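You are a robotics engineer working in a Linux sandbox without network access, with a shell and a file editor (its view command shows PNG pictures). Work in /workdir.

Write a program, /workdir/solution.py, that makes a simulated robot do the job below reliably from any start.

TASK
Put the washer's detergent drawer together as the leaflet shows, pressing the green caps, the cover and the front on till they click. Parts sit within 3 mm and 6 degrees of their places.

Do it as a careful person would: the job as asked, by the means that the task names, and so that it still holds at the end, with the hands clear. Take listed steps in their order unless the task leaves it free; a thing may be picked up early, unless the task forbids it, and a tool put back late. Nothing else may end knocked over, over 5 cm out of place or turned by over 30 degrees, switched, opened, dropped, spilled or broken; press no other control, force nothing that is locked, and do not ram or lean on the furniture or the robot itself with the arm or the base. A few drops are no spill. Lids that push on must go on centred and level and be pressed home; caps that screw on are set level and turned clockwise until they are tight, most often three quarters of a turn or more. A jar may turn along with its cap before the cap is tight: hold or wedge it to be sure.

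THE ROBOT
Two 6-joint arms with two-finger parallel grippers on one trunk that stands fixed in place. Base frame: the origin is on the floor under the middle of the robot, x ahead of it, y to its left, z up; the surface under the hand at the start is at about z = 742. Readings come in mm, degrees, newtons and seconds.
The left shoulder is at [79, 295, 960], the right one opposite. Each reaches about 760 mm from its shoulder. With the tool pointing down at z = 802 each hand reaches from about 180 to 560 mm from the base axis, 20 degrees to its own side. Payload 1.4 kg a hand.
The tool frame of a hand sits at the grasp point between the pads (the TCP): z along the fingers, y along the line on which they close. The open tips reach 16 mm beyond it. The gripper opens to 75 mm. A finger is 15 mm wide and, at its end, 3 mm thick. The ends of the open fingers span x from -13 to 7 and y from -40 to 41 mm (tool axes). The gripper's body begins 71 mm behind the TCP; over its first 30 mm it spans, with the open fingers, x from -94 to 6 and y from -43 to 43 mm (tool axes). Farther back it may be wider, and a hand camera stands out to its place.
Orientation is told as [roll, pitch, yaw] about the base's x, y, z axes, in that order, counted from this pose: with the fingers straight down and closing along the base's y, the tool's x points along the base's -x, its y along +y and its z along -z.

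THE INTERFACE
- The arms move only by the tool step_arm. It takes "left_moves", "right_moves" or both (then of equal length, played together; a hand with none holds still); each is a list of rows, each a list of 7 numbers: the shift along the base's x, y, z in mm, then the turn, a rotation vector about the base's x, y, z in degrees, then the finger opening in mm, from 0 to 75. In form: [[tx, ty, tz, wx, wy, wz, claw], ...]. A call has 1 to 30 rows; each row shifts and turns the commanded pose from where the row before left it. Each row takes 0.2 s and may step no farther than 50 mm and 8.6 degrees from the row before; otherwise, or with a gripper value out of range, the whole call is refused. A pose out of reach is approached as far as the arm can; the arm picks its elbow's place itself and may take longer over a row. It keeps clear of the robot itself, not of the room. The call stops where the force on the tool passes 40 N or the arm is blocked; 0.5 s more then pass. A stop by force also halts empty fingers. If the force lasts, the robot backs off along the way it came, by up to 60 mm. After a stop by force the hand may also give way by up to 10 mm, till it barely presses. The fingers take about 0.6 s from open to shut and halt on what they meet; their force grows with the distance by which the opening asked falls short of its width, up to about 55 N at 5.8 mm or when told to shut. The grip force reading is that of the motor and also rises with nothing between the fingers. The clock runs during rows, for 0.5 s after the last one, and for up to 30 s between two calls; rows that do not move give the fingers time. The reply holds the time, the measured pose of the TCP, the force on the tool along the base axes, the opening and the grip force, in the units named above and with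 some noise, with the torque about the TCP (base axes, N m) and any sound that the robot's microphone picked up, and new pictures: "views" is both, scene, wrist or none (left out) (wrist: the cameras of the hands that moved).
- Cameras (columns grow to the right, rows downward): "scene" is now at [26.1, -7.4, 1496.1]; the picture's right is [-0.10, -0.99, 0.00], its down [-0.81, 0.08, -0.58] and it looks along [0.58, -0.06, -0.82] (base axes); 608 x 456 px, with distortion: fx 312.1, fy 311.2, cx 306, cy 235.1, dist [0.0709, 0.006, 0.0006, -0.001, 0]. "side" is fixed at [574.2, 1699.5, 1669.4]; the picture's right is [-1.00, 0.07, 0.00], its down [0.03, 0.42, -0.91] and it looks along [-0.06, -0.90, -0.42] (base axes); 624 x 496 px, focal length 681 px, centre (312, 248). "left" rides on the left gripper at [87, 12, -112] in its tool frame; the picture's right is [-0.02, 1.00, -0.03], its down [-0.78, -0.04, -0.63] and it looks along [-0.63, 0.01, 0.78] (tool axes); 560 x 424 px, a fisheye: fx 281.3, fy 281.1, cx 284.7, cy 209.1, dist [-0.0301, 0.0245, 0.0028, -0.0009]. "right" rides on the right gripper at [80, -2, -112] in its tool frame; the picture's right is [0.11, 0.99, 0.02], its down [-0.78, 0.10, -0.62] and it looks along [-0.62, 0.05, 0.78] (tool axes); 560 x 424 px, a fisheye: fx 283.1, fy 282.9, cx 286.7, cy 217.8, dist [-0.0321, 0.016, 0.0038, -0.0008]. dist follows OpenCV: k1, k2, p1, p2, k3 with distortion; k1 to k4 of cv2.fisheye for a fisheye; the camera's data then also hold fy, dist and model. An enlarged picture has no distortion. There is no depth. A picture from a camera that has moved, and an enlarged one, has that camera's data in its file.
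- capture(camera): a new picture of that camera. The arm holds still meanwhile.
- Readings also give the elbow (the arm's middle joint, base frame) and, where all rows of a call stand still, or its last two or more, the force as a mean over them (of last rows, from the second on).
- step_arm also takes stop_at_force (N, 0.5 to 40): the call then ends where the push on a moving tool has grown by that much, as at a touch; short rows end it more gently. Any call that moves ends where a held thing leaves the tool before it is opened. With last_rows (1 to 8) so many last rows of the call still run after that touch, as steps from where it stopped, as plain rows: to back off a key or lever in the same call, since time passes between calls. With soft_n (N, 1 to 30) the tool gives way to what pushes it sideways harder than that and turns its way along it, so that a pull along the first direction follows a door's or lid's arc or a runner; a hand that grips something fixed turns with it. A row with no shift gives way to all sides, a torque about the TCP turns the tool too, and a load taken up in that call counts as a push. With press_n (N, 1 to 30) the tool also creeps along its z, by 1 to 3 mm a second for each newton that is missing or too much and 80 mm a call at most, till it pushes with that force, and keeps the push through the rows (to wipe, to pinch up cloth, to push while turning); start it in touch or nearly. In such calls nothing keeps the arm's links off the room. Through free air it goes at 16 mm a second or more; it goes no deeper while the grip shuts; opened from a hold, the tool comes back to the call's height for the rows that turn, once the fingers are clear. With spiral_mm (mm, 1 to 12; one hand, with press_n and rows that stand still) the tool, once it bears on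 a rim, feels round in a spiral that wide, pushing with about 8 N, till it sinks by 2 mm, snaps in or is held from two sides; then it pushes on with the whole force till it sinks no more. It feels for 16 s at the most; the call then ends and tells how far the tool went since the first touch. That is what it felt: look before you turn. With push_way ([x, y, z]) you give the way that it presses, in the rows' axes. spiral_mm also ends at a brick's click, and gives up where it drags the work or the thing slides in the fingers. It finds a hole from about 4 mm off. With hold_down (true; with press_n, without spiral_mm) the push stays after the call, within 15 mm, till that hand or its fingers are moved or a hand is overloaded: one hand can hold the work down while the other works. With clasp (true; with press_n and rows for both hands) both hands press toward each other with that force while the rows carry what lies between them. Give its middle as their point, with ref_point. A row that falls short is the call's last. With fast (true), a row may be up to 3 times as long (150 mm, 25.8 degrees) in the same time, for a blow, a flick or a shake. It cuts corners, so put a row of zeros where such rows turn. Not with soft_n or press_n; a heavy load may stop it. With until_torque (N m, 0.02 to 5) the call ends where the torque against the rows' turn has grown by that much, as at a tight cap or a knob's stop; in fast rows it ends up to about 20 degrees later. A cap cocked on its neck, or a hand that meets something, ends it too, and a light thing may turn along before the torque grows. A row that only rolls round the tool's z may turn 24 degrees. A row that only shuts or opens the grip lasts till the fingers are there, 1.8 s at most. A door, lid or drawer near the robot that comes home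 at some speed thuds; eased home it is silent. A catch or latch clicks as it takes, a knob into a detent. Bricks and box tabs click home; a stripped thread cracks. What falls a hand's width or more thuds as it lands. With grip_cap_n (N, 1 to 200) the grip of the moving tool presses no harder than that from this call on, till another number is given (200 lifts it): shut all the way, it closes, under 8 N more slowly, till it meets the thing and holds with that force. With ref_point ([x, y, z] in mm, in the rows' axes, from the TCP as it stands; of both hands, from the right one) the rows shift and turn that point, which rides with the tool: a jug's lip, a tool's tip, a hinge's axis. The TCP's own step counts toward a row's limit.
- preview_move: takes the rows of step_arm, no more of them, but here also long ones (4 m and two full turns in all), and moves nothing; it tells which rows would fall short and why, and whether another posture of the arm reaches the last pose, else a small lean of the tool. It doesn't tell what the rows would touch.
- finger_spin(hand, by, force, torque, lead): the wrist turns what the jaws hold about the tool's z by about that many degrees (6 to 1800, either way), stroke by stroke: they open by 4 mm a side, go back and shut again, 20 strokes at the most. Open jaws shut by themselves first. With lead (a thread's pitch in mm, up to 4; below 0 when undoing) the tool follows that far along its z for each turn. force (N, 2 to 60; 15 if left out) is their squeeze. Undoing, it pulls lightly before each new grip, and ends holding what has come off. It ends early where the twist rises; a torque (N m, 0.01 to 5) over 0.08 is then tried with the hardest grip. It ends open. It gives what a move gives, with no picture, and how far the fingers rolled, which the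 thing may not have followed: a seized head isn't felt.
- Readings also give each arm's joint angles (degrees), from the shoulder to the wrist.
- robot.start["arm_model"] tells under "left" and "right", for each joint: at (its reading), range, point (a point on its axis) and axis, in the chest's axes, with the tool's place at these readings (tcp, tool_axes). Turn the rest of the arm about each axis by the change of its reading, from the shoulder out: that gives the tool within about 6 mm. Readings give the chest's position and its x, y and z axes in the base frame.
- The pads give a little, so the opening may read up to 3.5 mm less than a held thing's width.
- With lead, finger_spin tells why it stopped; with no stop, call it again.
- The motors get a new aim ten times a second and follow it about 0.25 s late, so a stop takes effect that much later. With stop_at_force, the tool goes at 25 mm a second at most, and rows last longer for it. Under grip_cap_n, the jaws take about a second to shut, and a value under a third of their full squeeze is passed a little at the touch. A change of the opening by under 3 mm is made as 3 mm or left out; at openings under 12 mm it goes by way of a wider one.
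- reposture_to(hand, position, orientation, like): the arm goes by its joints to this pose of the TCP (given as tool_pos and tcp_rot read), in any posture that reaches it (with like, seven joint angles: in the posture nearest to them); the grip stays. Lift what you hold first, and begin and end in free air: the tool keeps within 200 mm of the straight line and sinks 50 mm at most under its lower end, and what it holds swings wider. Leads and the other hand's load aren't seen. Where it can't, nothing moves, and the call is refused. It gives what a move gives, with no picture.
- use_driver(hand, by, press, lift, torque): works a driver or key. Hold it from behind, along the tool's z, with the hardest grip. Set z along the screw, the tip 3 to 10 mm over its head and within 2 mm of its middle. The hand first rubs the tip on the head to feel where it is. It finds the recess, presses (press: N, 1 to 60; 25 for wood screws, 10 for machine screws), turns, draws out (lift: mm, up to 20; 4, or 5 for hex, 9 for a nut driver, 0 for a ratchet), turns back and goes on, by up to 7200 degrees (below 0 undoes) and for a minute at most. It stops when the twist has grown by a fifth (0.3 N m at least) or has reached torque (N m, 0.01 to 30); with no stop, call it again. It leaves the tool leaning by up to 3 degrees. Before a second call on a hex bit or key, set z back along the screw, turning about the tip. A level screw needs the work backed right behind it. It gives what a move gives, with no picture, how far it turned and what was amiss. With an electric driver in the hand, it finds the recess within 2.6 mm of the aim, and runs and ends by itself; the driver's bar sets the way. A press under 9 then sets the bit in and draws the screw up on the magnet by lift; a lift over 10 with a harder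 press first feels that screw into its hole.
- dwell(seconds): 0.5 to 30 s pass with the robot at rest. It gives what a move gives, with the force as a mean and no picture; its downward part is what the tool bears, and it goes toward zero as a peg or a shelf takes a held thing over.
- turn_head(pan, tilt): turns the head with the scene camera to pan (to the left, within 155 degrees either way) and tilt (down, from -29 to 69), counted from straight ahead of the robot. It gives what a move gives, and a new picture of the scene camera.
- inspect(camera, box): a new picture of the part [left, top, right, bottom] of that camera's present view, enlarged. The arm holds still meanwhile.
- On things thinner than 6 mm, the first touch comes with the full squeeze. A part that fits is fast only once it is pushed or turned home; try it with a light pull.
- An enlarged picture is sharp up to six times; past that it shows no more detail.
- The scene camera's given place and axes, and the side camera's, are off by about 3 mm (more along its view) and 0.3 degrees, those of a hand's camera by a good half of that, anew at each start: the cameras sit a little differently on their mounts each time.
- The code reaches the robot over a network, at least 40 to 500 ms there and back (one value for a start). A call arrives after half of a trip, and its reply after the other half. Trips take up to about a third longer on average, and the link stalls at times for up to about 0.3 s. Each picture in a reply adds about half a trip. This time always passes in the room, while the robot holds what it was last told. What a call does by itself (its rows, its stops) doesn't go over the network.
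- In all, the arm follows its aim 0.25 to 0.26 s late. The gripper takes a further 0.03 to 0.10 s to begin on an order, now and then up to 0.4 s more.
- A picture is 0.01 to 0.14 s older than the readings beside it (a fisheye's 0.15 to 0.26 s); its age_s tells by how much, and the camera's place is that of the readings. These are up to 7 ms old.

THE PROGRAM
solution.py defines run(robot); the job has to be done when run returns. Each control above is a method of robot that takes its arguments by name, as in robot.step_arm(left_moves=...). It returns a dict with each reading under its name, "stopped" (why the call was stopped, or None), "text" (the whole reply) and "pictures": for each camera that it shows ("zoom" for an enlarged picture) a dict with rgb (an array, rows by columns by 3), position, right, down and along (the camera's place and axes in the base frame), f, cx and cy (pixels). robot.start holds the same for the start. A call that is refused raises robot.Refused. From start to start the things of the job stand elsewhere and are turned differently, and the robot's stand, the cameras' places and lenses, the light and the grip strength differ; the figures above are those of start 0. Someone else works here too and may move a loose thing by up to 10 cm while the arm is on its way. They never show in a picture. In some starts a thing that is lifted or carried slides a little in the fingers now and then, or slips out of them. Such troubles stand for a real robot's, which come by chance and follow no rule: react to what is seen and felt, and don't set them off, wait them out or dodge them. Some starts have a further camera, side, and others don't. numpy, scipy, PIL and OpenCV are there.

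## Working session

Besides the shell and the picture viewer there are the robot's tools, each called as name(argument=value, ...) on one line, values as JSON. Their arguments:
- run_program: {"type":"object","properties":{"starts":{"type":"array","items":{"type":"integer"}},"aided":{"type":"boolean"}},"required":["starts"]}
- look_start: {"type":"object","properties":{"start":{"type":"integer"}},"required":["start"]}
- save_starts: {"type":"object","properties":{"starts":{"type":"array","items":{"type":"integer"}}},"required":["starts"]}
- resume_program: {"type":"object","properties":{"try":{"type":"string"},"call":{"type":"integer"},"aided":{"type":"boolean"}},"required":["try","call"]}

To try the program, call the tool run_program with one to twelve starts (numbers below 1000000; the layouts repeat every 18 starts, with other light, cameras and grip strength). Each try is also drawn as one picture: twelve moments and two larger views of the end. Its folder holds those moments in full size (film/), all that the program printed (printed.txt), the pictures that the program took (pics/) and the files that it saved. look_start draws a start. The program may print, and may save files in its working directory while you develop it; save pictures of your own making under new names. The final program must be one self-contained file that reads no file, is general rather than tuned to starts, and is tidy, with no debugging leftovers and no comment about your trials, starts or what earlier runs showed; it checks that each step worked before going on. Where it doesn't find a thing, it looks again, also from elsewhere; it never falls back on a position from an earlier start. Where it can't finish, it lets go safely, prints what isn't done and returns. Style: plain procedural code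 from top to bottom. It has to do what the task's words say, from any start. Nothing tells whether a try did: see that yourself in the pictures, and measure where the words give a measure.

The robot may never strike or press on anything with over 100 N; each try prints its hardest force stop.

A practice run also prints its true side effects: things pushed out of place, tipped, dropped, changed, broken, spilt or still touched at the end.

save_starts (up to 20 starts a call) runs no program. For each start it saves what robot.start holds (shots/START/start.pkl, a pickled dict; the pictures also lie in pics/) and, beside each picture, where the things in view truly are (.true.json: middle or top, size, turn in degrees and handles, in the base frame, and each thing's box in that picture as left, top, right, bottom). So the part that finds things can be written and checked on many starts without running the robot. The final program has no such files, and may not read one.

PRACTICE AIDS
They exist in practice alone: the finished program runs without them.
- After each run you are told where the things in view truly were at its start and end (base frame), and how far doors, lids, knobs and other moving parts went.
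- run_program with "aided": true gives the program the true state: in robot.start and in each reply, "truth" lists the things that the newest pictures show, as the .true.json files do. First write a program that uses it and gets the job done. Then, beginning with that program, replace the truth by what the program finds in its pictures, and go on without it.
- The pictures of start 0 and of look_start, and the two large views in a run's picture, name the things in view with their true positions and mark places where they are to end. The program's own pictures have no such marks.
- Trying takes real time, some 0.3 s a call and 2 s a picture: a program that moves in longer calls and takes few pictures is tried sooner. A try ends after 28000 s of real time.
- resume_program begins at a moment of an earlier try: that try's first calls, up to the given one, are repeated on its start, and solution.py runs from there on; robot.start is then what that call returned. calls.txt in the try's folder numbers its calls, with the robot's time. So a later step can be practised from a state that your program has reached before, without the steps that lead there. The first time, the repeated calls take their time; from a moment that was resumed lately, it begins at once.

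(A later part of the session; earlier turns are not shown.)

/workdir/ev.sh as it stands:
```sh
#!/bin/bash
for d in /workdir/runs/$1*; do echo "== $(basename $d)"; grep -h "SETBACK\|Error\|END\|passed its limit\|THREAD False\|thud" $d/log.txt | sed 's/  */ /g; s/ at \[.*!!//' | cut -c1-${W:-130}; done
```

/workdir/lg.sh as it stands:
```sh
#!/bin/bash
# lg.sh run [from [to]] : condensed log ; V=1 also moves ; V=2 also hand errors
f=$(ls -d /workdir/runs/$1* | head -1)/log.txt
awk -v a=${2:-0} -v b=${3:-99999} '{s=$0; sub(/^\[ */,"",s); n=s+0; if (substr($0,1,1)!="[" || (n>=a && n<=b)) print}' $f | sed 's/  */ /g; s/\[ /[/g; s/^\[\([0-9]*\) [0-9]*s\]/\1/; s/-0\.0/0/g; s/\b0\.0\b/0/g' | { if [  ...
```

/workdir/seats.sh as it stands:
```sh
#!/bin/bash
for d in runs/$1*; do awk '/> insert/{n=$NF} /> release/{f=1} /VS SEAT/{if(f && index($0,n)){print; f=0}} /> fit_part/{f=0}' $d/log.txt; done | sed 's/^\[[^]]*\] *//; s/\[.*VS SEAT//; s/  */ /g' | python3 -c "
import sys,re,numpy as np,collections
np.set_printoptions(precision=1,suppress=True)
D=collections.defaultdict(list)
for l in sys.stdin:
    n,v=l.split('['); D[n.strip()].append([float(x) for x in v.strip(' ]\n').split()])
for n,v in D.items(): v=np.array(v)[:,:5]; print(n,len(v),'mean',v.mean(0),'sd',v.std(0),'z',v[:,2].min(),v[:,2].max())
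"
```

View /tmp/c.png

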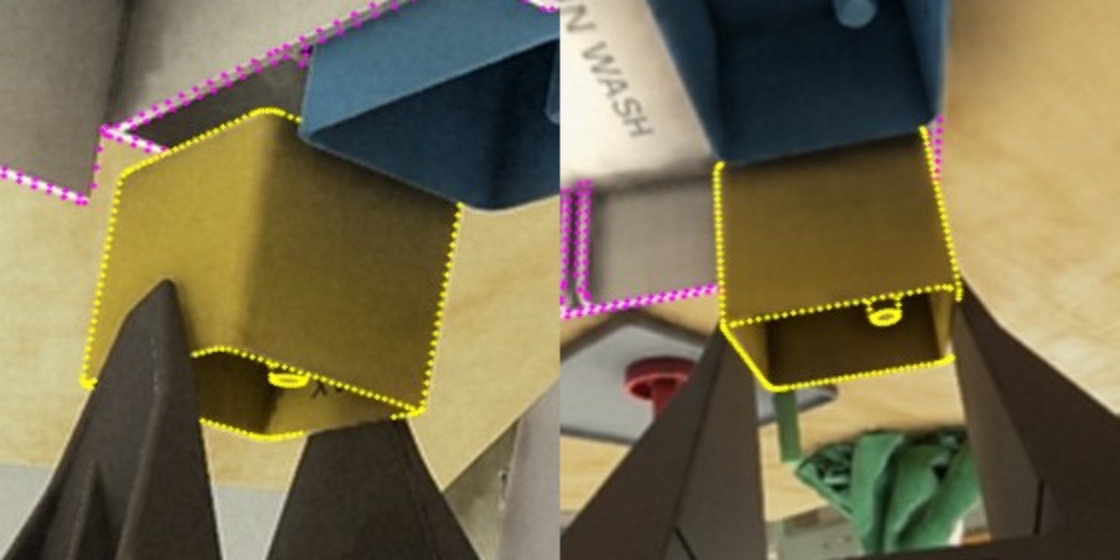

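run_program(starts=[37,40,41,42,43,44,45,46,47,48,52,53])

```text
start 37: the program ran to its end; ended at 673 s after 361 calls; force stops 0; side effects: none; picture: runs/019_start37/film.png
truly, at the start (base frame, mm): detergent drawer shell middle [543.0, -11.0, 766.0], turned 74.0 degrees; softener cup middle [537.0, 239.0, 768.0], turned 80.0 degrees; bleach cup middle [536.0, 327.0, 768.0], turned 63.0 degrees; liquid gate middle [604.0, -218.0, 776.0], turned 87.0 degrees; powder sieve middle [453.0, 220.0, 775.0], turned 11.0 degrees; siphon cap middle [450.0, 331.0, 773.0], turned -39.0 degrees; siphon cap middle [486.0, 290.0, 773.0], turned -72.0 degrees; cup cover middle [547.0, -208.0, 759.0], turned 96.0 degrees; drawer front middle [653.0, -220.0, 778.0], turned -93.0 degrees; green t-shirt middle [573.0, 569.0, 777.0], its own corners (two of the hem, then the upper outer ends) [[493.0, 569.0, 745.0], [567.0, 591.0, 743.0], [596.0, 471.0, 742.0], [509.0, 638.0, 744.0]], the middle of its top edge [669.0, 522.0, 743.0], 17% lying open; grey cup tray middle [514.0, 278.0, 750.0], turned -95.0 degrees; grey panel tray middle [586.0, -217.0, 749.0], turned -93.0 degrees
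truly, at the end (base frame, mm): detergent drawer shell middle [344.0, 8.0, 766.0], turned 45.0 degrees; softener cup middle [284.0, 33.0, 768.0], turned 45.0 degrees; bleach cup middle [323.0, 72.0, 768.0], turned 45.0 degrees; liquid gate middle [366.0, -13.0, 776.0], turned -135.0 degrees; powder sieve middle [387.0, -35.0, 775.0], turned -170.0 degrees; siphon cap middle [316.0, 79.0, 780.0], turned -73.0 degrees; siphon cap middle [277.0, 40.0, 780.0], turned -150.0 degrees; cup cover middle [301.0, 51.0, 797.0], turned 45.0 degrees; drawer front middle [412.0, -60.0, 775.0], turned 45.0 degrees
calls 361 cpu 98s wall 997s

start 40: the program ran to its end; ended at 851 s after 469 calls; force stops 0; side effects: none; picture: runs/019_start40/film.png
truly, at the start (base frame, mm): detergent drawer shell middle [506.0, 29.0, 758.0], turned 96.0 degrees; softener cup middle [539.0, 174.0, 760.0], turned 96.0 degrees; bleach cup middle [559.0, 257.0, 760.0], turned 24.0 degrees; liquid gate middle [602.0, -226.0, 767.0], turned -106.0 degrees; powder sieve middle [469.0, 180.0, 766.0], turned 34.0 degrees; siphon cap middle [468.0, 295.0, 764.0], turned -68.0 degrees; siphon cap middle [481.0, 245.0, 764.0], turned -134.0 degrees; cup cover middle [530.0, -243.0, 750.0], turned 96.0 degrees; drawer front middle [649.0, -218.0, 769.0], turned -80.0 degrees; grey cup tray middle [517.0, 217.0, 742.0], turned -92.0 degrees; green t-shirt middle [518.0, 544.0, 768.0], its own corners (two of the hem, then the upper outer ends) [[438.0, 541.0, 736.0], [512.0, 566.0, 735.0], [546.0, 448.0, 734.0], [452.0, 610.0, 736.0]], the middle of its top edge [616.0, 501.0, 735.0], 17% lying open; grey panel tray middle [584.0, -229.0, 741.0], turned -80.0 degrees
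truly, at the end (base frame, mm): detergent drawer shell middle [326.0, 7.0, 758.0], turned 45.0 degrees; softener cup middle [267.0, 32.0, 760.0], turned 45.0 degrees; bleach cup middle [306.0, 70.0, 760.0], turned 45.0 degrees; liquid gate middle [347.0, -15.0, 767.0], turned -135.0 degrees; powder sieve middle [367.0, -35.0, 766.0], turned -39.0 degrees; siphon cap middle [299.0, 77.0, 771.0], turned -98.0 degrees; siphon cap middle [260.0, 39.0, 771.0], turned -178.0 degrees; cup cover middle [284.0, 49.0, 788.0], turned 44.0 degrees; drawer front middle [393.0, -61.0, 766.0], turned 45.0 degrees; green t-shirt middle [518.0, 544.0, 768.0], its own corners (two of the hem, then the upper outer ends) [[438.0, 541.0, 736.0], [512.0, 566.0, 735.0], [546.0, 448.0, 734.0], [452.0, 610.0, 736.0]], the middle of its top edge [616.0, 501.0, 735.0], 17% lying open
calls 469 cpu 141s wall 1216s

start 41: the program ran to its end; ended at 657 s after 346 calls; force stops 0; side effects: none; picture: runs/019_start41/film.png
truly, at the start (base frame, mm): detergent drawer shell middle [538.0, 49.0, 760.0], turned -180.0 degrees; softener cup middle [510.0, 285.0, 762.0], turned -169.0 degrees; bleach cup middle [491.0, 354.0, 762.0], turned -81.0 degrees; liquid gate middle [537.0, -191.0, 769.0], turned 81.0 degrees; powder sieve middle [451.0, 257.0, 768.0], turned -14.0 degrees; siphon cap middle [427.0, 337.0, 766.0], turned -82.0 degrees; siphon cap middle [429.0, 296.0, 766.0], turned -133.0 degrees; cup cover middle [446.0, -174.0, 752.0], turned 84.0 degrees; drawer front middle [568.0, -197.0, 771.0], turned -92.0 degrees; grey cup tray middle [484.0, 312.0, 744.0], turned -76.0 degrees; grey panel tray middle [504.0, -195.0, 743.0], turned -92.0 degrees
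truly, at the end (base frame, mm): detergent drawer shell middle [341.0, -2.0, 760.0], turned -136.0 degrees; softener cup middle [398.0, -26.0, 762.0], turned -136.0 degrees; bleach cup middle [360.0, -63.0, 762.0], turned -136.0 degrees; liquid gate middle [321.0, 19.0, 769.0], turned 44.0 degrees; powder sieve middle [301.0, 39.0, 768.0], turned -62.0 degrees; siphon cap middle [405.0, -33.0, 773.0], turned -54.0 degrees; siphon cap middle [367.0, -70.0, 773.0], turned 90.0 degrees; cup cover middle [381.0, -43.0, 789.0], turned -135.0 degrees; drawer front middle [276.0, 64.0, 768.0], turned -135.0 degrees; grey cup tray middle [484.0, 312.0, 744.0], turned -76.0 degrees; green t-shirt middle [549.0, 604.0, 771.0], its own corners (two of the hem, then the upper outer ends) [[469.0, 608.0, 739.0], [544.0, 626.0, 737.0], [567.0, 505.0, 737.0], [489.0, 676.0, 739.0]], the middle of its top edge [642.0, 551.0, 737.0], 17% lying open; carousel arm middle [390.0, 572.0, 571.0], turned -83.0 degrees
calls 346 cpu 123s wall 1045s

start 42: the program ran to its end; ended at 797 s after 341 calls; force stops 0; side effects: none; picture: runs/019_start42/film.png
truly, at the start (base frame, mm): detergent drawer shell middle [530.0, 60.0, 760.0], turned -173.0 degrees; softener cup middle [577.0, 233.0, 762.0], turned 108.0 degrees; bleach cup middle [539.0, 298.0, 762.0], turned -10.0 degrees; liquid gate middle [487.0, -186.0, 770.0], turned 89.0 degrees; powder sieve middle [482.0, 208.0, 769.0], turned -85.0 degrees; siphon cap middle [457.0, 308.0, 767.0], turned -163.0 degrees; siphon cap middle [476.0, 254.0, 767.0], turned 179.0 degrees; cup cover middle [435.0, -208.0, 753.0], turned 97.0 degrees; drawer front middle [548.0, -187.0, 772.0], turned -91.0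 degrees; grey cup tray middle [526.0, 270.0, 745.0], turned -81.0 degrees; grey panel tray middle [483.0, -187.0, 744.0], turned -91.0 degrees
truly, at the end (base frame, mm): detergent drawer shell middle [343.0, 22.0, 760.0], turned -136.0 degrees; softener cup middle [401.0, -3.0, 762.0], turned -136.0 degrees; bleach cup middle [363.0, -40.0, 762.0], turned -136.0 degrees; liquid gate middle [487.0, -186.0, 770.0], turned 89.0 degrees; powder sieve middle [482.0, 208.0, 769.0], turned -85.0 degrees; siphon cap middle [369.0, -47.0, 774.0], turned -180.0 degrees; siphon cap middle [408.0, -10.0, 774.0], turned 104.0 degrees; cup cover middle [296.0, -197.0, 749.0], turned 105.0 degrees; drawer front middle [548.0, -187.0, 772.0], turned -91.0 degrees; carousel arm middle [390.0, 594.0, 572.0], turned -95.0 degrees
Stopped because the shell has been moved. Not fitted: cover, sieve, gate, front.
calls 341 cpu 158s wall 1178s

start 43: the program ran to its end; ended at 163 s after 77 calls; force stops 0; side effects: none; picture: runs/019_start43/film.png
truly, at the start (base frame, mm): detergent drawer shell middle [535.0, 67.0, 763.0], turned -7.0 degrees; softener cup middle [547.0, 233.0, 765.0], turned 0.0 degrees; bleach cup middle [572.0, 313.0, 765.0], turned -18.0 degrees; liquid gate middle [552.0, -184.0, 773.0], turned 102.0 degrees; powder sieve middle [463.0, 262.0, 772.0], turned 58.0 degrees; siphon cap middle [493.0, 356.0, 770.0], turned -1.0 degrees; siphon cap middle [464.0, 322.0, 770.0], turned 26.0 degrees; cup cover middle [499.0, -194.0, 756.0], turned 100.0 degrees; drawer front middle [611.0, -182.0, 775.0], turned -76.0 degrees; grey panel tray middle [547.0, -198.0, 746.0], turned -76.0 degrees; green t-shirt middle [551.0,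 604.0, 774.0], its own corners (two of the hem, then the upper outer ends) [[471.0, 605.0, 742.0], [546.0, 626.0, 740.0], [573.0, 506.0, 740.0], [489.0, 673.0, 741.0]], the middle of its top edge [646.0, 555.0, 740.0], 17% lying open
truly, at the end (base frame, mm): detergent drawer shell middle [535.0, 67.0, 763.0], turned -7.0 degrees; softener cup middle [547.0, 233.0, 765.0], turned 0.0 degrees; bleach cup middle [572.0, 313.0, 765.0], turned -18.0 degrees; liquid gate middle [552.0, -184.0, 773.0], turned 102.0 degrees; powder sieve middle [463.0, 262.0, 772.0], turned 58.0 degrees; siphon cap middle [493.0, 356.0, 770.0], turned -1.0 degrees; siphon cap middle [464.0, 322.0, 770.0], turned 26.0 degrees; cup cover middle [499.0, -194.0, 756.0], turned 100.0 degrees; drawer front middle [611.0, -182.0, 775.0], turned -76.0 degrees; green t-shirt middle [551.0, 604.0, 774.0], its own corners (two of the hem, then the upper outer ends) [[471.0, 605.0, 742.0], [546.0, 626.0, 740.0], [573.0, 506.0, 740.0], [489.0, 673.0, 741.0]], the middle of its top edge [646.0, 555.0, 740.0], 17% lying open
Stopped because the front was not found. Not fitted: softener cup, bleach cup, first cap, second cap, cover, sieve, gate, front.
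calls 77 cpu 107s wall 433s

start 44: the program ran to its end; ended at 956 s after 458 calls; force stops 0; side effects: none; picture: runs/019_start44/film.png
truly, at the start (base frame, mm): detergent drawer shell middle [517.0, 34.0, 772.0], turned 179.0 degrees; softener cup middle [571.0, 203.0, 774.0], turned -101.0 degrees; bleach cup middle [588.0, 284.0, 774.0], turned -91.0 degrees; liquid gate middle [605.0, -202.0, 782.0], turned -69.0 degrees; powder sieve middle [490.0, 202.0, 781.0], turned -1.0 degrees; siphon cap middle [503.0, 332.0, 779.0], turned -151.0 degrees; siphon cap middle [517.0, 267.0, 779.0], turned -116.0 degrees; cup cover middle [544.0, -207.0, 765.0], turned -81.0 degrees; drawer front middle [659.0, -218.0, 784.0], turned -96.0 degrees; green t-shirt middle [537.0, 585.0, 783.0], its own corners (two of the hem, then the upper outer ends) [[457.0, 580.0, 751.0], [530.0, 606.0, 749.0], [566.0, 489.0, 749.0], [469.0, 649.0, 750.0]], the middle of its top edge [635.0, 543.0, 749.0], 17% lying open; carousel arm middle [355.0, 532.0, 584.0], turned -82.0 degrees; carousel arm middle [387.0, 537.0, 584.0], turned -82.0 degrees; carousel arm middle [419.0, 541.0, 584.0], turned -82.0 degrees; grey panel tray middle [593.0, -212.0, 756.0], turned -96.0 degrees; carousel arm middle [451.0, 546.0, 584.0], turned -82.0 degrees; grey cup tray middle [541.0, 255.0, 757.0], turned -95.0 degrees
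truly, at the end (base frame, mm): detergent drawer shell middle [354.0, 2.0, 772.0], turned -135.0 degrees; softener cup middle [414.0, -24.0, 774.0], turned -135.0 degrees; bleach cup middle [374.0, -62.0, 774.0], turned -135.0 degrees; liquid gate middle [333.0, 23.0, 782.0], turned -136.0 degrees; powder sieve middle [312.0, 44.0, 781.0], turned -30.0 degrees; siphon cap middle [381.0, -70.0, 786.0], turned 74.0 degrees; siphon cap middle [421.0, -31.0, 786.0], turned 152.0 degrees; cup cover middle [396.0, -41.0, 803.0], turned -135.0 degrees; drawer front middle [286.0, 70.0, 781.0], turned -135.0 degrees; carousel arm middle [355.0, 532.0, 584.0], turned -82.0 degrees; green t-shirt middle [537.0, 585.0, 783.0], its own corners (two of the hem, then the upper outer ends) [[457.0, 580.0, 751.0], [530.0, 606.0, 749.0], [566.0, 489.0, 749.0], [469.0, 649.0, 750.0]], the middle of its top edge [635.0, 543.0, 749.0], 17% lying open; carousel arm middle [387.0, 537.0, 584.0], turned -82.0 degrees; carousel arm middle [419.0, 541.0, 584.0], turned -82.0 degrees
calls 458 cpu 145s wall 1438s

start 45: the program ran to its end; ended at 671 s after 362 calls; force stops 0; side effects: none; picture: runs/019_start45/film.png
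truly, at the start (base frame, mm): detergent drawer shell middle [518.0, -97.0, 770.0], turned -7.0 degrees; softener cup middle [538.0, 125.0, 772.0], turned 168.0 degrees; bleach cup middle [552.0, 205.0, 772.0], turned -173.0 degrees; liquid gate middle [459.0, -352.0, 779.0], turned 86.0 degrees; powder sieve middle [473.0, 140.0, 779.0], turned 72.0 degrees; siphon cap middle [487.0, 225.0, 776.0], turned -47.0 degrees; siphon cap middle [494.0, 194.0, 776.0], turned -178.0 degrees; cup cover middle [391.0, -365.0, 763.0], turned 78.0 degrees; drawer front middle [506.0, -355.0, 781.0], turned -94.0 degrees; grey panel tray middle [442.0, -351.0, 754.0], turned -94.0 degrees; green t-shirt middle [607.0, 503.0, 782.0], its own corners (two of the hem, then the upper outer ends) [[528.0, 516.0, 750.0], [605.0, 525.0, 748.0], [613.0, 402.0, 747.0], [556.0, 581.0, 749.0]], the middle of its top edge [693.0, 439.0, 748.0], 17% lying open; grey cup tray middle [517.0, 184.0, 755.0], turned -105.0 degrees
truly, at the end (base frame, mm): detergent drawer shell middle [337.0, 8.0, 770.0], turned 48.0 degrees; softener cup middle [279.0, 29.0, 772.0], turned 48.0 degrees; bleach cup middle [314.0, 69.0, 772.0], turned 48.0 degrees; liquid gate middle [358.0, -11.0, 779.0], turned -132.0 degrees; powder sieve middle [380.0, -30.0, 779.0], turned 18.0 degrees; siphon cap middle [272.0, 36.0, 783.0], turned -42.0 degrees; siphon cap middle [307.0, 75.0, 783.0], turned 153.0 degrees; cup cover middle [295.0, 47.0, 799.0], turned 48.0 degrees; drawer front middle [405.0, -53.0, 779.0], turned 48.0 degrees; grey panel tray middle [440.0, -350.0, 754.0], turned -95.0 degrees
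calls 362 cpu 107s wall 1064s

start 46: the program ran to its end; ended at 737 s after 355 calls; force stops 0; side effects: none; picture: runs/019_start46/film.png
truly, at the start (base frame, mm): detergent drawer shell middle [562.0, 140.0, 773.0], turned -96.0 degrees; softener cup middle [561.0, 347.0, 775.0], turned 37.0 degrees; bleach cup middle [518.0, 413.0, 775.0], turned 75.0 degrees; liquid gate middle [558.0, -79.0, 783.0], turned 105.0 degrees; powder sieve middle [485.0, 299.0, 782.0], turned -21.0 degrees; siphon cap middle [426.0, 407.0, 780.0], turned -86.0 degrees; siphon cap middle [482.0, 356.0, 780.0], turned 105.0 degrees; cup cover middle [500.0, -116.0, 765.0], turned 97.0 degrees; drawer front middle [605.0, -67.0, 785.0], turned -75.0 degrees; green t-shirt middle [535.0, 670.0, 783.0], its own corners (two of the hem, then the upper outer ends) [[455.0, 671.0, 751.0], [530.0, 692.0, 749.0], [556.0, 572.0, 749.0], [473.0, 740.0, 751.0]], the middle of its top edge [630.0, 621.0, 749.0], 17% lying open; grey cup tray middle [512.0, 367.0, 757.0], turned -73.0 degrees; grey panel tray middle [540.0, -84.0, 756.0], turned -75.0 degrees
truly, at the end (base frame, mm): detergent drawer shell middle [341.0, 75.0, 773.0], turned -122.0 degrees; softener cup middle [406.0, 65.0, 775.0], turned -122.0 degrees; bleach cup middle [377.0, 17.0, 775.0], turned -121.0 degrees; liquid gate middle [316.0, 91.0, 783.0], turned 58.0 degrees; powder sieve middle [290.0, 107.0, 782.0], turned -117.0 degrees; siphon cap middle [385.0, 12.0, 787.0], turned -147.0 degrees; siphon cap middle [415.0, 59.0, 787.0], turned 58.0 degrees; cup cover middle [393.0, 43.0, 804.0], turned -122.0 degrees; drawer front middle [259.0, 126.0, 782.0], turned -122.0 degrees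; grey cup tray middle [512.0, 367.0, 757.0], turned -73.0 degrees; green t-shirt middle [535.0, 670.0, 783.0], its own corners (two of the hem, then the upper outer ends) [[455.0, 671.0, 751.0], [530.0, 692.0, 749.0], [556.0, 572.0, 749.0], [473.0, 740.0, 751.0]], the middle of its top edge [630.0, 621.0, 749.0], 17% lying open
calls 355 cpu 125s wall 1122s

start 47: the program ran to its end; ended at 642 s after 355 calls; force stops 0; side effects: none; picture: runs/019_start47/film.png
truly, at the start (base frame, mm): detergent drawer shell middle [454.0, 86.0, 757.0], turned 144.0 degrees; softener cup middle [526.0, 249.0, 759.0], turned -143.0 degrees; bleach cup middle [566.0, 324.0, 759.0], turned -154.0 degrees; liquid gate middle [505.0, -183.0, 767.0], turned 31.0 degrees; powder sieve middle [457.0, 279.0, 766.0], turned -97.0 degrees; siphon cap middle [490.0, 352.0, 764.0], turned -102.0 degrees; siphon cap middle [476.0, 326.0, 764.0], turned -69.0 degrees; cup cover middle [489.0, -122.0, 750.0], turned -167.0 degrees; drawer front middle [530.0, -224.0, 769.0], turned -149.0 degrees; grey panel tray middle [496.0, -169.0, 741.0], turned -149.0 degrees
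truly, at the end (base frame, mm): detergent drawer shell middle [341.0, -6.0, 757.0], turned -137.0 degrees; softener cup middle [399.0, -32.0, 759.0], turned -137.0 degrees; bleach cup middle [360.0, -69.0, 759.0], turned -137.0 degrees; liquid gate middle [321.0, 15.0, 767.0], turned 43.0 degrees; powder sieve middle [301.0, 37.0, 766.0], turned -145.0 degrees; siphon cap middle [366.0, -76.0, 771.0], turned 110.0 degrees; siphon cap middle [405.0, -39.0, 771.0], turned -68.0 degrees; cup cover middle [381.0, -48.0, 787.0], turned -136.0 degrees; drawer front middle [278.0, 62.0, 766.0], turned -137.0 degrees
calls 355 cpu 100s wall 955s

start 48: the program ran to its end; ended at 611 s after 329 calls; force stops 0; side effects: none; picture: runs/019_start48/film.png
truly, at the start (base frame, mm): detergent drawer shell middle [545.0, 95.0, 765.0], turned 130.0 degrees; softener cup middle [494.0, 265.0, 767.0], turned -73.0 degrees; bleach cup middle [495.0, 349.0, 767.0], turned 43.0 degrees; liquid gate middle [555.0, -227.0, 775.0], turned 98.0 degrees; powder sieve middle [401.0, 246.0, 774.0], turned -175.0 degrees; siphon cap middle [409.0, 340.0, 772.0], turned -62.0 degrees; siphon cap middle [426.0, 299.0, 772.0], turned -20.0 degrees; cup cover middle [494.0, -225.0, 758.0], turned -75.0 degrees; drawer front middle [615.0, -202.0, 777.0], turned -77.0 degrees; grey cup tray middle [459.0, 306.0, 749.0], turned -91.0 degrees; grey panel tray middle [550.0, -217.0, 748.0], turned -77.0 degrees; green t-shirt middle [469.0, 631.0, 776.0], its own corners (two of the hem, then the upper outer ends) [[389.0, 626.0, 744.0], [462.0, 653.0, 742.0], [499.0, 535.0, 741.0], [402.0, 696.0, 743.0]], the middle of its top edge [568.0, 590.0, 742.0], 17%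 lying open
truly, at the end (base frame, mm): detergent drawer shell middle [326.0, 1.0, 765.0], turned 44.0 degrees; softener cup middle [267.0, 28.0, 767.0], turned 44.0 degrees; bleach cup middle [306.0, 66.0, 767.0], turned 43.0 degrees; liquid gate middle [347.0, -20.0, 775.0], turned -136.0 degrees; powder sieve middle [368.0, -42.0, 774.0], turned 74.0 degrees; siphon cap middle [300.0, 74.0, 779.0], turned -112.0 degrees; siphon cap middle [260.0, 35.0, 779.0], turned -63.0 degrees; cup cover middle [284.0, 45.0, 796.0], turned 44.0 degrees; drawer front middle [393.0, -69.0, 774.0], turned 44.0 degrees; green t-shirt middle [469.0, 631.0, 776.0], its own corners (two of the hem, then the upper outer ends) [[389.0, 626.0, 744.0], [462.0, 653.0, 742.0], [499.0, 535.0, 741.0], [402.0, 696.0, 743.0]], the middle of its top edge [568.0, 590.0, 742.0], 17% lying open; carousel arm middle [279.0, 587.0, 579.0], turned -83.0 degrees; carousel arm middle [314.0, 592.0, 579.0], turned -83.0 degrees; carousel arm middle [349.0, 596.0, 579.0], turned -83.0 degrees; grey cup tray middle [459.0, 306.0, 749.0], turned -91.0 degrees; carousel arm middle [384.0, 600.0, 579.0], turned -83.0 degrees
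calls 329 cpu 109s wall 994s

start 52: the program ran to its end; ended at 609 s after 336 calls; force stops 0; side effects: none; picture: runs/019_start52/film.png
truly, at the start (base frame, mm): detergent drawer shell middle [500.0, -53.0, 756.0], turned 133.0 degrees; softener cup middle [542.0, 156.0, 758.0], turned 72.0 degrees; bleach cup middle [564.0, 243.0, 758.0], turned 40.0 degrees; liquid gate middle [522.0, -354.0, 766.0], turned 105.0 degrees; powder sieve middle [478.0, 172.0, 765.0], turned 109.0 degrees; siphon cap middle [486.0, 275.0, 762.0], turned 62.0 degrees; siphon cap middle [462.0, 237.0, 762.0], turned 41.0 degrees; cup cover middle [453.0, -348.0, 748.0], turned 108.0 degrees; drawer front middle [569.0, -341.0, 768.0], turned -75.0 degrees; grey cup tray middle [528.0, 201.0, 740.0], turned -91.0 degrees; grey panel tray middle [505.0, -358.0, 739.0], turned -75.0 degrees; green t-shirt middle [585.0, 506.0, 766.0], its own corners (two of the hem, then the upper outer ends) [[505.0, 516.0, 734.0], [582.0, 529.0, 733.0], [596.0, 406.0, 732.0], [531.0, 582.0, 734.0]], the middle of its top edge [674.0, 447.0, 733.0], 17% lying open
truly, at the end (base frame, mm): detergent drawer shell middle [336.0, 4.0, 756.0], turned 46.0 degrees; softener cup middle [276.0, 28.0, 758.0], turned 46.0 degrees; bleach cup middle [314.0, 67.0, 758.0], turned 46.0 degrees; liquid gate middle [357.0, -16.0, 766.0], turned -134.0 degrees; powder sieve middle [379.0, -37.0, 765.0], turned 80.0 degrees; siphon cap middle [307.0, 74.0, 769.0], turned 15.0 degrees; siphon cap middle [269.0, 35.0, 769.0], turned 8.0 degrees; cup cover middle [293.0, 46.0, 786.0], turned 46.0 degrees; drawer front middle [405.0, -62.0, 765.0], turned 46.0 degrees; grey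 panel tray middle [507.0, -357.0, 739.0], turned -75.0 degrees
calls 336 cpu 102s wall 945s

start 53: the program ran to its end; ended at 767 s after 360 calls; force stops 1, the hardest at 67 N; side effects: disp siphon1 is still touched; disp bleach is still touched; picture: runs/019_start53/film.png
truly, at the start (base frame, mm): detergent drawer shell middle [518.0, -124.0, 769.0], turned 176.0 degrees; softener cup middle [606.0, 71.0, 771.0], turned -114.0 degrees; bleach cup middle [620.0, 146.0, 771.0], turned 4.0 degrees; liquid gate middle [534.0, -339.0, 779.0], turned 77.0 degrees; powder sieve middle [542.0, 101.0, 778.0], turned -10.0 degrees; siphon cap middle [537.0, 182.0, 776.0], turned -122.0 degrees; siphon cap middle [556.0, 154.0, 776.0], turned -117.0 degrees; cup cover middle [472.0, -309.0, 762.0], turned 91.0 degrees; drawer front middle [582.0, -349.0, 781.0], turned 77.0 degrees; grey panel tray middle [516.0, -335.0, 752.0], turned -103.0 degrees; green t-shirt middle [651.0, 405.0, 780.0], its own corners (two of the hem, then the upper outer ends) [[572.0, 418.0, 748.0], [649.0, 428.0, 746.0], [659.0, 305.0, 746.0], [599.0, 483.0, 747.0]], the middle of its top edge [739.0, 343.0, 746.0], 17% lying open
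truly, at the end (base frame, mm): detergent drawer shell middle [336.0, 11.0, 769.0], turned 43.0 degrees; softener cup middle [278.0, 37.0, 771.0], turned 43.0 degrees; bleach cup middle [162.0, 530.0, 946.0], turned 149.0 degrees; liquid gate middle [534.0, -339.0, 779.0], turned 77.0 degrees; powder sieve middle [542.0, 101.0, 778.0], turned -10.0 degrees; siphon cap middle [271.0, 45.0, 783.0], turned 115.0 degrees; cup cover middle [472.0, -309.0, 762.0], turned 91.0 degrees; drawer front middle [582.0, -349.0, 781.0], turned 77.0 degrees
Stopped because the second cap was not found. Not fitted: second cap, cover, sieve, gate, front.
calls 360 cpu 120s wall 1131s
```

```bash
cd /workdir; ./ev.sh 019 | grep -v END | cut -c1-150; cat > th.sh <<'E'
#!/bin/bash
for d in runs/$1*; do echo -n "${d#*start} "; grep -h "> insert\|THREAD\|lower ->\|snap" $d/log.txt | sed 's/  */ /g; s/^\[[^]]*\] *//; s/^\. .*heard: snap.*/SNAP/' | awk '/> insert/{printf "\n%s: ", substr($3,1,3)} /THREAD/{printf "%s%s ", substr($2,1,1), $3} /lower/{printf "%.1f ", $3} /SNAP/{printf "* "}' | tr '\n' '|'; echo; done
E
chmod +x th.sh; ./th.sh 019; ./seats.sh 019
```

```text
== 019_start37
[232 418s] SETBACK pick the sieve is not where it was expected
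== 019_start40
[ 36 57s] SETBACK locate the front was not found
[101 210s] THREAD False 13 [-0.2 -0.1 3.2 -0.1] [ 1.1 -2.9 0.3 -0.1] [ 1.1 -2.9 0.3 -0.1] [ 0.7 -2.6 0.1 -0.2] [ 2.1 -2.0 -0.0 -0.
[290 516s] THREAD False 15 [ 5.1 -2.5 25.0 0.0] [ 4.8 -2.7 24.7 -0.1] [ 5.1 -2.6 24.8 -0.2] [ 5.6 -2.2 24.4 -0.0] [ 5.6 -2.2 24.4 
[361 632s] SETBACK pick the fingers missed the front
[382 673s] SETBACK pick the fingers missed the front
[402 707s] SETBACK pick the fingers missed the front
[428 773s] SETBACK fit_part the front had to be set down for a new grip
== 019_start41
== 019_start42
[ 41 118s] SETBACK pick the shell is not where it was expected
[234 480s] SETBACK insert the shell has been moved
[242 512s] SETBACK insert the shell has been moved
[250 545s] SETBACK insert the shell has been moved
[284 628s] SETBACK insert the shell has been moved
[292 661s] SETBACK insert the shell has been moved
[300 693s] SETBACK insert the shell has been moved
[330 762s] SETBACK insert the shell has been moved
== 019_start43
[ 35 64s] SETBACK locate the front was not found
[ 42 64s] SETBACK locate the front was not found
[ 49 64s] SETBACK locate the front was not found
[ 56 64s] SETBACK locate the front was not found
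[ 63 64s] SETBACK locate the front was not found
[ 70 64s] SETBACK locate the front was not found
[ 77 64s] SETBACK locate the front was not found
== 019_start44
[ 30 65s] SETBACK locate the bleach cup was not found
[127 287s] SETBACK fit_part the bleach cup had to be set down for a new grip
[349 714s] SETBACK pick the fingers missed the front
[388 807s] THREAD False 14 [ 0.6 0.6 3.0 -0.2] [-0.1 0.2 0.6 -0.2] [-0.6 -0.2 0.4 -0.0] [-0.6 -0.2 0.4 -0.0] [-0.5 0.1 0.3 0.3] [ 
[421 865s] THREAD False 15 [ 0.9 -0.6 0.1 -0.3] [ 0.9 -0.7 0.0 -0.3] [ 0.8 -0.7 -0.0 -0.1] [ 0.4 -0.8 -0.5 0.0] [ 0.4 -0.8 -0.5 0.
[422 867s] SETBACK insert the front does not go in
== 019_start45
[270 507s] THREAD False 15 [ 2.2 -3.4 23.3 0.0] [ 2.2 -3.3 23.0 0.1] [ 2.3 -3.6 23.1 0.0] [ 2.4 -3.5 22.8 0.1] [ 2.4 -3.5 22.8 0.1
== 019_start46
[231 485s] SETBACK pick the sieve is not where it was expected
== 019_start47
[158 291s] THREAD False 14 [ 0.9 -1.2 2.9 -0.1] [-0.3 -0.7 0.3 -0.3] [-0.1 -0.6 -0.6 -0.1] [-0.1 -0.6 -0.6 -0.1] [-0.5 -0.6 -0.7 -
== 019_start48
== 019_start52
== 019_start53
[ 85 210s] SETBACK fit_part the softener cup had to be set down for a new grip
[240 510s] SETBACK insert the second cap is not home
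[270 565s] SETBACK insert the second cap is not where it was expected
[284 603s] SETBACK insert the bleach cup is not where it was expected
[311 663s] . l 2 [-0.6 0.5 -4.7] stopped in row 2 (left hand): the force on the tool passed its limit at 67 N (the readings are fr
[311 663s] SETBACK drive the left hand met something
[331 699s] SETBACK pick the second cap is not where it was expected
[340 718s] SETBACK insert the bleach cup is not where it was expected
[360 761s] SETBACK locate the second cap was not found
37 |sof: T4 0.6 |ble: T5 1.3 |fir: T4 1.0 * 1.0 |sec: T4 * 0.3 |cov: T5 2.0 * 0.9 |sie: T13 2.3 |gat: T6 0.6 |fro: T9 * -0.9 
40 |sof: F13 T6 0.4 |ble: T5 1.2 |fir: T4 1.4 * 0.3 |sec: T7 * 0.8 |cov: T4 * 0.4 |sie: F15 T6 0.2 |gat: T6 0.4 |fro: T6 * 0.1 
41 |sof: T5 1.4 |ble: T4 1.5 |fir: T12 0.7 0.6 * -0.8 |sec: T4 1.1 * -1.7 |cov: T4 2.2 * 0.9 |sie: T4 0.7 |gat: T4 1.5 |fro: T6 * 1.3 
42 |sof: T4 0.9 |ble: T4 0.9 |fir: T14 20.8 * -0.2 |sec: T5 0.3 * -0.4 |cov: |cov: |cov: |cov: |cov: |cov: |cov: 
43 
44 |sof: T5 0.3 |ble: T7 1.6 |fir: T6 * 0.0 |sec: T6 1.3 * 1.0 |cov: T4 * 0.4 |sie: T4 1.1 |gat: T7 0.3 |fro: F14 T7 F15 |fro: T12 * -1.3 
45 |sof: T4 1.4 |ble: T4 1.8 |fir: T5 * 1.5 |sec: T12 1.5 * 1.0 |cov: T4 1.6 * 1.0 |sie: F15 T9 0.4 |gat: T4 -0.2 |fro: T4 * -0.3 
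46 |sof: T4 0.8 |ble: T6 1.3 |fir: T5 2.5 * -0.2 |sec: T4 * -0.9 |cov: T6 * 0.4 |sie: T4 1.0 |gat: T4 0.8 |fro: T13 * -0.5 
47 |sof: T6 0.7 |ble: T4 -0.3 |fir: F14 T4 2.0 * -1.0 |sec: T7 0.5 4.9 * -1.2 |cov: T5 1.7 * 0.3 |sie: T4 1.1 |gat: T5 1.2 |fro: T4 * 2.2 
48 |sof: T4 1.1 |ble: T4 1.0 |fir: T5 0.7 * 0.7 |sec: T4 * 1.1 |cov: T4 * 0.7 |sie: T4 0.2 |gat: T5 0.7 |fro: T6 * -0.0 
52 |sof: T6 0.5 |ble: T5 0.4 |fir: T4 1.1 * 0.4 |sec: T4 0.8 * 0.6 |cov: T4 1.6 * 0.8 |sie: T5 -0.1 |gat: T6 -0.3 |fro: T6 * -0.2 
53 |sof: T4 0.7 |ble: T15 1.0 |fir: T9 1.5 * 1.2 |sec: T5 2.8 * 0.1 |sec: |sec: |sec: 
softener cup 11 mean [-0.2  0.1  0.   0.1 -0.2] sd [0.6 0.5 0.4 0.7 0.8] z -0.8 0.5
bleach cup 11 mean [-0.6 -0.   0.4  0.   0.7] sd [0.7 0.5 0.2 0.6 1.1] z 0.2 0.7
first cap 11 mean [-0.2  0.6 -0.1 -0.1 -0. ] sd [0.4 0.7 0.4 0.5 1.2] z -0.5 0.9
second cap 11 mean [0.1 0.8 0.  0.2 0.2] sd [0.7 0.9 0.6 0.8 1.1] z -0.6 1.1
cover 9 mean [0.1 0.  0.1 0.1 0.1] sd [0.1 0.1 0.1 0.2 0.2] z -0.1 0.3
sieve 9 mean [-0.  -0.1 -0.1 -0.  -0. ] sd [0.2 0.2 0.1 0.1 0.2] z -0.2 0.1
gate 9 mean [-0.1 -0.2 -0.7  0.3 -0.1] sd [0.4 1.  0.8 1.  0.2] z -2.0 0.0
front 9 mean [-0.   0.4 -0.2 -0.2  0. ] sd [0.1 0.1 0.2 0.1 0.2] z -0.5 0.2
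```

```bash
cd /workdir; V=2 W=200 ./lg.sh 019_start42 226 242 | grep -v '^[0-9]* \. [lr] [^!]*$' | head -40; echo; W=250 ./lg.sh 019_start53 228 245; echo;  W=200 ./lg.sh 019_start43 20 42 | grep "CONFIRM\|search"
```

```text
229 REG ['right'] {'cover': 0.96} (0.2s)
229 right moved [0 0 0 0 0 0] err [2.0 -10.6 0.7 -1.0 5.6 -3.9]
229 cover [437.6 -212.5 760.8 -0.1 0.3 96.4] moved [-0.8 0 -0.5 0 -0.3 0]
229 > insert cover
231 plan_watch (array([246.3, 114.3, 938.3]), array([-44.9, -39.5, 139.3, 28.2, 0.1, 0])) (0.8s)
234 REG ['left', 'right'] {'shell': 0.81, 'cover': 0.86} (2.1s)
234 left moved [-1.3 -0.5 -1.1 0.5 -0.5 -0.5] err [6.6 -2.2 -3.1 1.0 -1.5 -2.3]
234 right moved [2.0 -3.6 -0.4 -1.0 0.1 -0.4] err [6.6 -30.1 -5.4 -4.8 4.0 -4.5]
234 shell [348.8 16.9 737.0 0.6 0 -137.0] moved [0.2 0.2 0 0.1 0.2 -0.2]
234 cover [393.3 -33.4 818.3 1.9 0.8 -138.4] moved [0 0 0.1 0.1 0.1 0.1] VS SEAT [1.8 9.5 39.3 1.3 0.7 -1.4]
234 SETBACK insert the shell has been moved
234 > locate shell
238 CONFIRM shell [] [0.87, 0.5, 0.87, 0.5] [350.6 17.2 736.9 0.5 0.1 -136.0] 0.965 o238_shell.jpg (0.5s)
238 > fit_part cover
238 > insert cover
239 plan_watch (array([249.1, 115.2, 937.9]), array([-44.0, -39.0, 139.2, 27.8, 0.8, 0.6])) (0.6s)
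242 REG ['left', 'right'] {'shell': 0.8, 'cover': 0.92} (3.3s)
242 left moved [6.4 -3.9 -2.9 1.2 -1.5 -1.1] err [6.4 -3.9 -2.9 1.2 -1.5 -1.1]
242 right moved [7.8 -27.5 -2.7 -4.5 3.9 -3.4] err [7.8 -27.5 -2.7 -4.5 3.9 -3.4]
242 shell [350.1 17.3 736.9 0.5 0.2 -135.9] moved [-0.5 0.1 0 0 -0.1 0.1]
242 cover [400.1 -57.4 817.1 1.9 -4.2 -140.5] moved [0.1 0 -0.1 0 0.1 0]
242 SETBACK insert the shell has been moved
242 > locate shell

231 THREAD True 5 [1.6 -0.2 2.9 0.2] [0.2 -0.5 1.2 0.1] [-1.0 0.7 -4.7 0]
234 REG ['right', 'left'] {'shell': 0.8, 'bleach cup': 0.87, 'second cap': 0.86} (0.9s)
234 shell [343.6 4.6 745.9 -0.5 -0.2 42.3] moved [0 0.2 -0.1 -0.1 0 0]
234 bleach cup [325.8 66.8 748.5 -0.5 0.3 42.5] moved [0 -0.6 -0.7 0.1 -1.0 0.5] VS SEAT [-1.0 -1.0 -0.6 -0.1 0.5 0.2]
234 second cap [318.6 74.6 783.1 1.3 0.5 147.0] moved [-0.1 0 -0.1 0 -0.2 0] VS SEAT [-0.2 0.5 27.6 0.9 0.1 104.4]
235 . l 16 [-0.3 -0.7 -58.0] at [316.3 76.3 815.4] F [-0.9 0.3 0.2] o 13.3 38.7 {'stop_at_force': 14} !! stopped in row 15 (left hand)
235 lower -> 2.7965420384618938
236 . l 14 [2.0 -1.3 -50.1] at [312.5 80.2 812.7] F [2.2 -2.3 1.8] o 13.3 38.9 {'stop_at_force': 22} !! heard: snap | stopped in row 13 (left hand)
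236 lower -> 0.11411204002058639
236 > release left 25
240 REG ['right', 'left'] {'shell': 0.79, 'bleach cup': 0.91, 'second cap': 0.81} (1.0s)
240 shell [340.5 7.5 746.1 -0.7 -0.2 43.1] moved [-3.1 2.9 0.2 -0.2 -0.1 0.7]
240 bleach cup [321.8 70.0 748.6 -1.1 0.1 43.2] moved [0.3 0.5 0.1 -0.4 -0.3 -0.1] VS SEAT [-0.7 -0.5 -0.5 -0.4 0.2 0.1]
240 second cap [313.0 79.6 756.4 -0.4 -1.7 147.7] moved [0.6 -0.6 0.8 0.8 0.1 -0.1] VS SEAT [0.1 3.1 1.1 -0.8 -2.8 104.5]
240 SETBACK insert the second cap is not home
240 > locate shell
244 CONFIRM shell [] [0.86, 0.53, 0.86, 0.53] [335.3 9.2 746.0 -0.3 -0.1 42.7] 0.974 o244_shell.jpg (0.5s)
244 > locate second cap
245 CONFIRM second cap [] [0.76, 0.75] [309.3 80.7 756.7 -0.1 -1.3 148.7] 0.974 o245_secondcap.jpg (0.1s)

22 CONFIRM shell [] [0.81, 0.39, 0.81, 0.39] [532.4 68.7 736.4 0 0.2 -6.8] 0.991 o022_shell.jpg (0.4s)
25 search softener cup 3 (2.4s)
26 CONFIRM softener cup [0.87, 0.87, 0.87, 0.75, 0.71] [0.91, 0.62, 0.78, 0.58, 0.91, 0.62, 0.78, 0.58] [546.4 234.0 739.0 -0.4 0.3 -0.3] 0.991 o026_softenercup.jpg (0.6s)
26 search bleach cup 3 (8.8s)
27 CONFIRM bleach cup [0.88, 0.87, 0.8, 0.8, 0.8] [0.89, 0.58, 0.8, 0.46, 0.89, 0.58, 0.8, 0.5] [570.9 314.1 739.8 -0.2 0.4 -18.4] 0.991 o027_bleachcup.jpg (0.6s)
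27 search first cap 3 (1.1s)
28 CONFIRM first cap [0.87, 0.76, 0.61, 0.58, 0.55] [0.92, 0.92] [463.7 323.9 738.5 -0.1 0 -2.0] 0.991 o028_firstcap.jpg (0.1s)
28 search second cap 3 (0.9s)
29 CONFIRM second cap [0.81, 0.63, 0.57, 0.55, 0.53] [0.85, 0.85] [493.9 357.9 737.3 0 0 -1.9] 0.991 o029_secondcap.jpg (0.1s)
29 search cover 3 (6.5s)
30 CONFIRM cover [0.81, 0.81, 0.64, 0.63, 0.63] [0.82, 0.6, 0.82, 0.6] [496.3 -191.4 741.7 -0.1 0.1 100.3] 0.991 o030_cover.jpg (0.2s)
30 search sieve 1 (0.9s)
31 CONFIRM sieve [0.88, 0.43, 0.42, 0.36, 0.31] [0.88, 0.88] [462.4 264.0 739.4 0.1 0 1.7] 0.991 o031_sieve.jpg (0.2s)
31 search gate 3 (2.0s)
32 CONFIRM gate [0.9, 0.9, 0.9, 0.9, 0.9] [0.93, 0.93] [551.1 -182.6 737.3 0.2 0 102.3] 0.991 o032_gate.jpg (0.1s)
32 search front 3 (7.7s)
33 CONFIRM front [0.86, 0.79, 0.77, 0.72, 0.69] [0.55, 0.37, 0.56, 0.37] [711.5 -42.0 739.2 0.1 -0.1 -86.1] 0.991 o033_front.jpg (0.2s)
34 CONFIRM front [] [0.55, 0.34, 0.55, 0.34] [714.3 -66.9 738.0 0.1 0.1 -85.9] 0.991 o034_front.jpg (0.2s)
35 CONFIRM front [] [0.56, 0.34, 0.57, 0.34] [715.2 -96.4 739.5 0.2 -0.2 -86.1] 0.991 o035_front.jpg (0.2s)
36 CONFIRM shell [] [0.81, 0.39, 0.81, 0.4] [532.3 68.7 736.5 0 0.2 -6.8] 0.991 o036_shell.jpg (0.3s)
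39 search front 3 (7.6s)
40 CONFIRM front [0.86, 0.8, 0.77, 0.71, 0.69] [0.55, 0.37, 0.56, 0.37] [710.7 -42.1 740.4 0.2 -0.1 -86.1] 0.991 o040_front.jpg (0.2s)
41 CONFIRM front [] [0.54, 0.31, 0.54, 0.33] [713.1 -66.6 739.3 0.3 0 -85.9] 0.991 o041_front.jpg (0.2s)
42 CONFIRM front [] [0.57, 0.34, 0.56, 0.34] [716.4 -95.0 738.0 0.1 -0.2 -86.1] 0.991 o042_front.jpg (0.2s)
```

```bash
cd /workdir; W=200 ./lg.sh 019_start37 226 240;  W=200 ./lg.sh 019_start46 226 232; V=1 W=170 ./lg.sh 019_start40 345 362;
```

```text
229 REG ['left', 'right'] {'shell': 0.8, 'cover': 0.91} (0.8s)
229 shell [346.1 2.2 745.5 -0.6 0.4 44.8] moved [-2.0 -2.1 0.1 -0.1 0.1 0.6]
229 cover [303.6 45.6 787.9 -0.5 0.7 44.7] moved [1.1 1.2 -0.5 0.4 -0.3 -0.1] VS SEAT [0.2 0 0.3 0.1 0.3 -0.1]
229 > fit_part sieve
229 PLAN left cost 2 lean 0 w 15 pick 0/35 put 2/25 end [388.2 -40.2 750.3 -0.6 0.4 44.8]
229 > pick sieve
231 REG ['left'] {'sieve': 0} (0.4s)
231 sieve [453.2 215.6 749.3 -0.2 -0.3 0] moved [0 0 0 0 0 0]
232 REG ['left'] {'sieve': 0} (0.9s)
232 sieve [453.2 215.6 749.3 -0.2 -0.3 0] moved [0 0 0 0 0 0]
232 SETBACK pick the sieve is not where it was expected
232 > locate shell
236 CONFIRM shell [] [0.82, 0.49, 0.82, 0.48] [344.8 3.9 745.3 -0.4 0 45.9] 0.996 o236_shell.jpg (0.5s)
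236 > locate sieve
237 CONFIRM sieve [] [0.21, 0.21] [445.1 209.8 747.8 -0.2 -0.4 0.1] 0.996 o237_sieve.jpg (0.2s)
240 search sieve 3 (2.5s)
228 REG ['left', 'right'] {'shell': 0.79, 'cover': 0.88} (1.7s)
228 shell [339.8 78.2 750.9 0.2 0.2 -121.0] moved [0.6 -2.8 0.1 0 0 0.1]
228 cover [391.3 47.0 794.2 0.7 0.2 -121.5] moved [-0.6 0.9 -0.1 0 -0.1 0.1] VS SEAT [0 0.1 0.3 0.4 -0.1 -0.5]
228 > fit_part sieve
228 PLAN left cost 0 lean 0 w 15 pick 0/35 put 0/25 end [288.5 109.0 754.9 0.2 0.2 -121.0]
228 > pick sieve
230 REG ['left'] {'sieve': 0} (0.4s)
230 sieve [481.8 303.5 754.9 0 -0.2 1.6] moved [0 0 0 0 0 0]
231 REG ['left'] {'sieve': 0} (1.1s)
231 sieve [481.8 303.5 754.9 0 -0.2 1.6] moved [0 0 0 0 0 0]
231 SETBACK pick the sieve is not where it was expected
231 > locate shell
345 . r 28 [307.3 -211.2 15.8] at [649.4 -218.6 843.4] F [-3.5 0.9 -0.1] o 74.8 0 
346 REG ['right'] {'front': 0} (0.7s)
346 front [653.4 -216.4 739.3 -0.2 -0.1 -80.5] moved [0 0 0 0 0 0]
347 REG ['right'] {'front': 0.69} (0.9s)
347 front [662.4 -217.7 738.9 -0.6 0.1 -71.1] moved [9.0 -1.4 -0.4 0.1 0.4 9.4]
348 . r 3 [13.3 -5.1 -1.5] at [662.9 -223.1 839.1] F [-2.4 0.1 0.1] o 39.8 0.1 
349 REG ['right'] {'front': 0} (0.5s)
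349 front [662.4 -217.7 738.9 -0.6 0.1 -71.1] moved [0 0 0 0 0 0]
350 REG ['right'] {'front': 0.74} (0.8s)
350 front [671.2 -216.0 738.5 -1.8 -0.1 -71.1] moved [8.8 1.7 -0.4 -0.6 1.1 0]
351 . r 4 [11.3 3.3 -13.6] at [675.2 -221.3 827.7] F [10.5 -1.0 -1.7] o 27.7 0.1 
352 . r 2 [-1.0 1.0 -7.5] at [677.2 -220.1 823.2] F [-3.2 0.1 0] o 27.7 0 
353 . r 3 [-2.3 0.3 -14.0] at [674.1 -220.2 808.4] F [3.2 -0.1 1.6] o 27.7 0 
354 . r 2 [-0.5 0.4 -6.4] at [675.3 -220.1 808.2] F [1.8 -0.3 1.1] o 27.7 0 
355 . r 3 [-1.3 0.3 -8.3] at [675.3 -219.8 806.5] F [3.3 -0.1 4.4] o 15.7 1.4 
356 . r 2 [-1.2 0.1 -4.8] at [677.6 -218.8 804.5] F [-6.7 -0.4 3.1] o 15.7 0 
357 . r 2 [-2.5 -0.5 -1.9] at [677.7 -218.7 804.8] F [2.2 -1.2 4.6] o 15.7 0.1 
358 . r 2 [-1.0 -0.5 -0.8] at [678.0 -218.9 804.5] F [-5.8 -1.3 2.6] o 15.7 0.1 
359 . r 2 [-0.4 -0.4 -0.3] at [678.8 -219.0 804.8] F [3.9 -0.9 4.2] o 15.7 0 
360 . r 4 [0 0 0] at [673.8 -218.7 805.7] F [-3.4 0.4 5.2] o 11.2 58.6 {'grip_cap_n': 200} 
361 . r 4 [0 0 0] at [671.9 -219.4 806.2] F [2.3 -0.1 -0.8] o 27.7 0.1 {'grip_cap_n': 200} 
361 SETBACK pick the fingers missed the front
361 > locate shell
362 . l 29 [-78.2 414.0 -27.5] at [153.4 515.6 949.0] F [-0.1 -0.9 0.4] o 75.0 0.1 
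```

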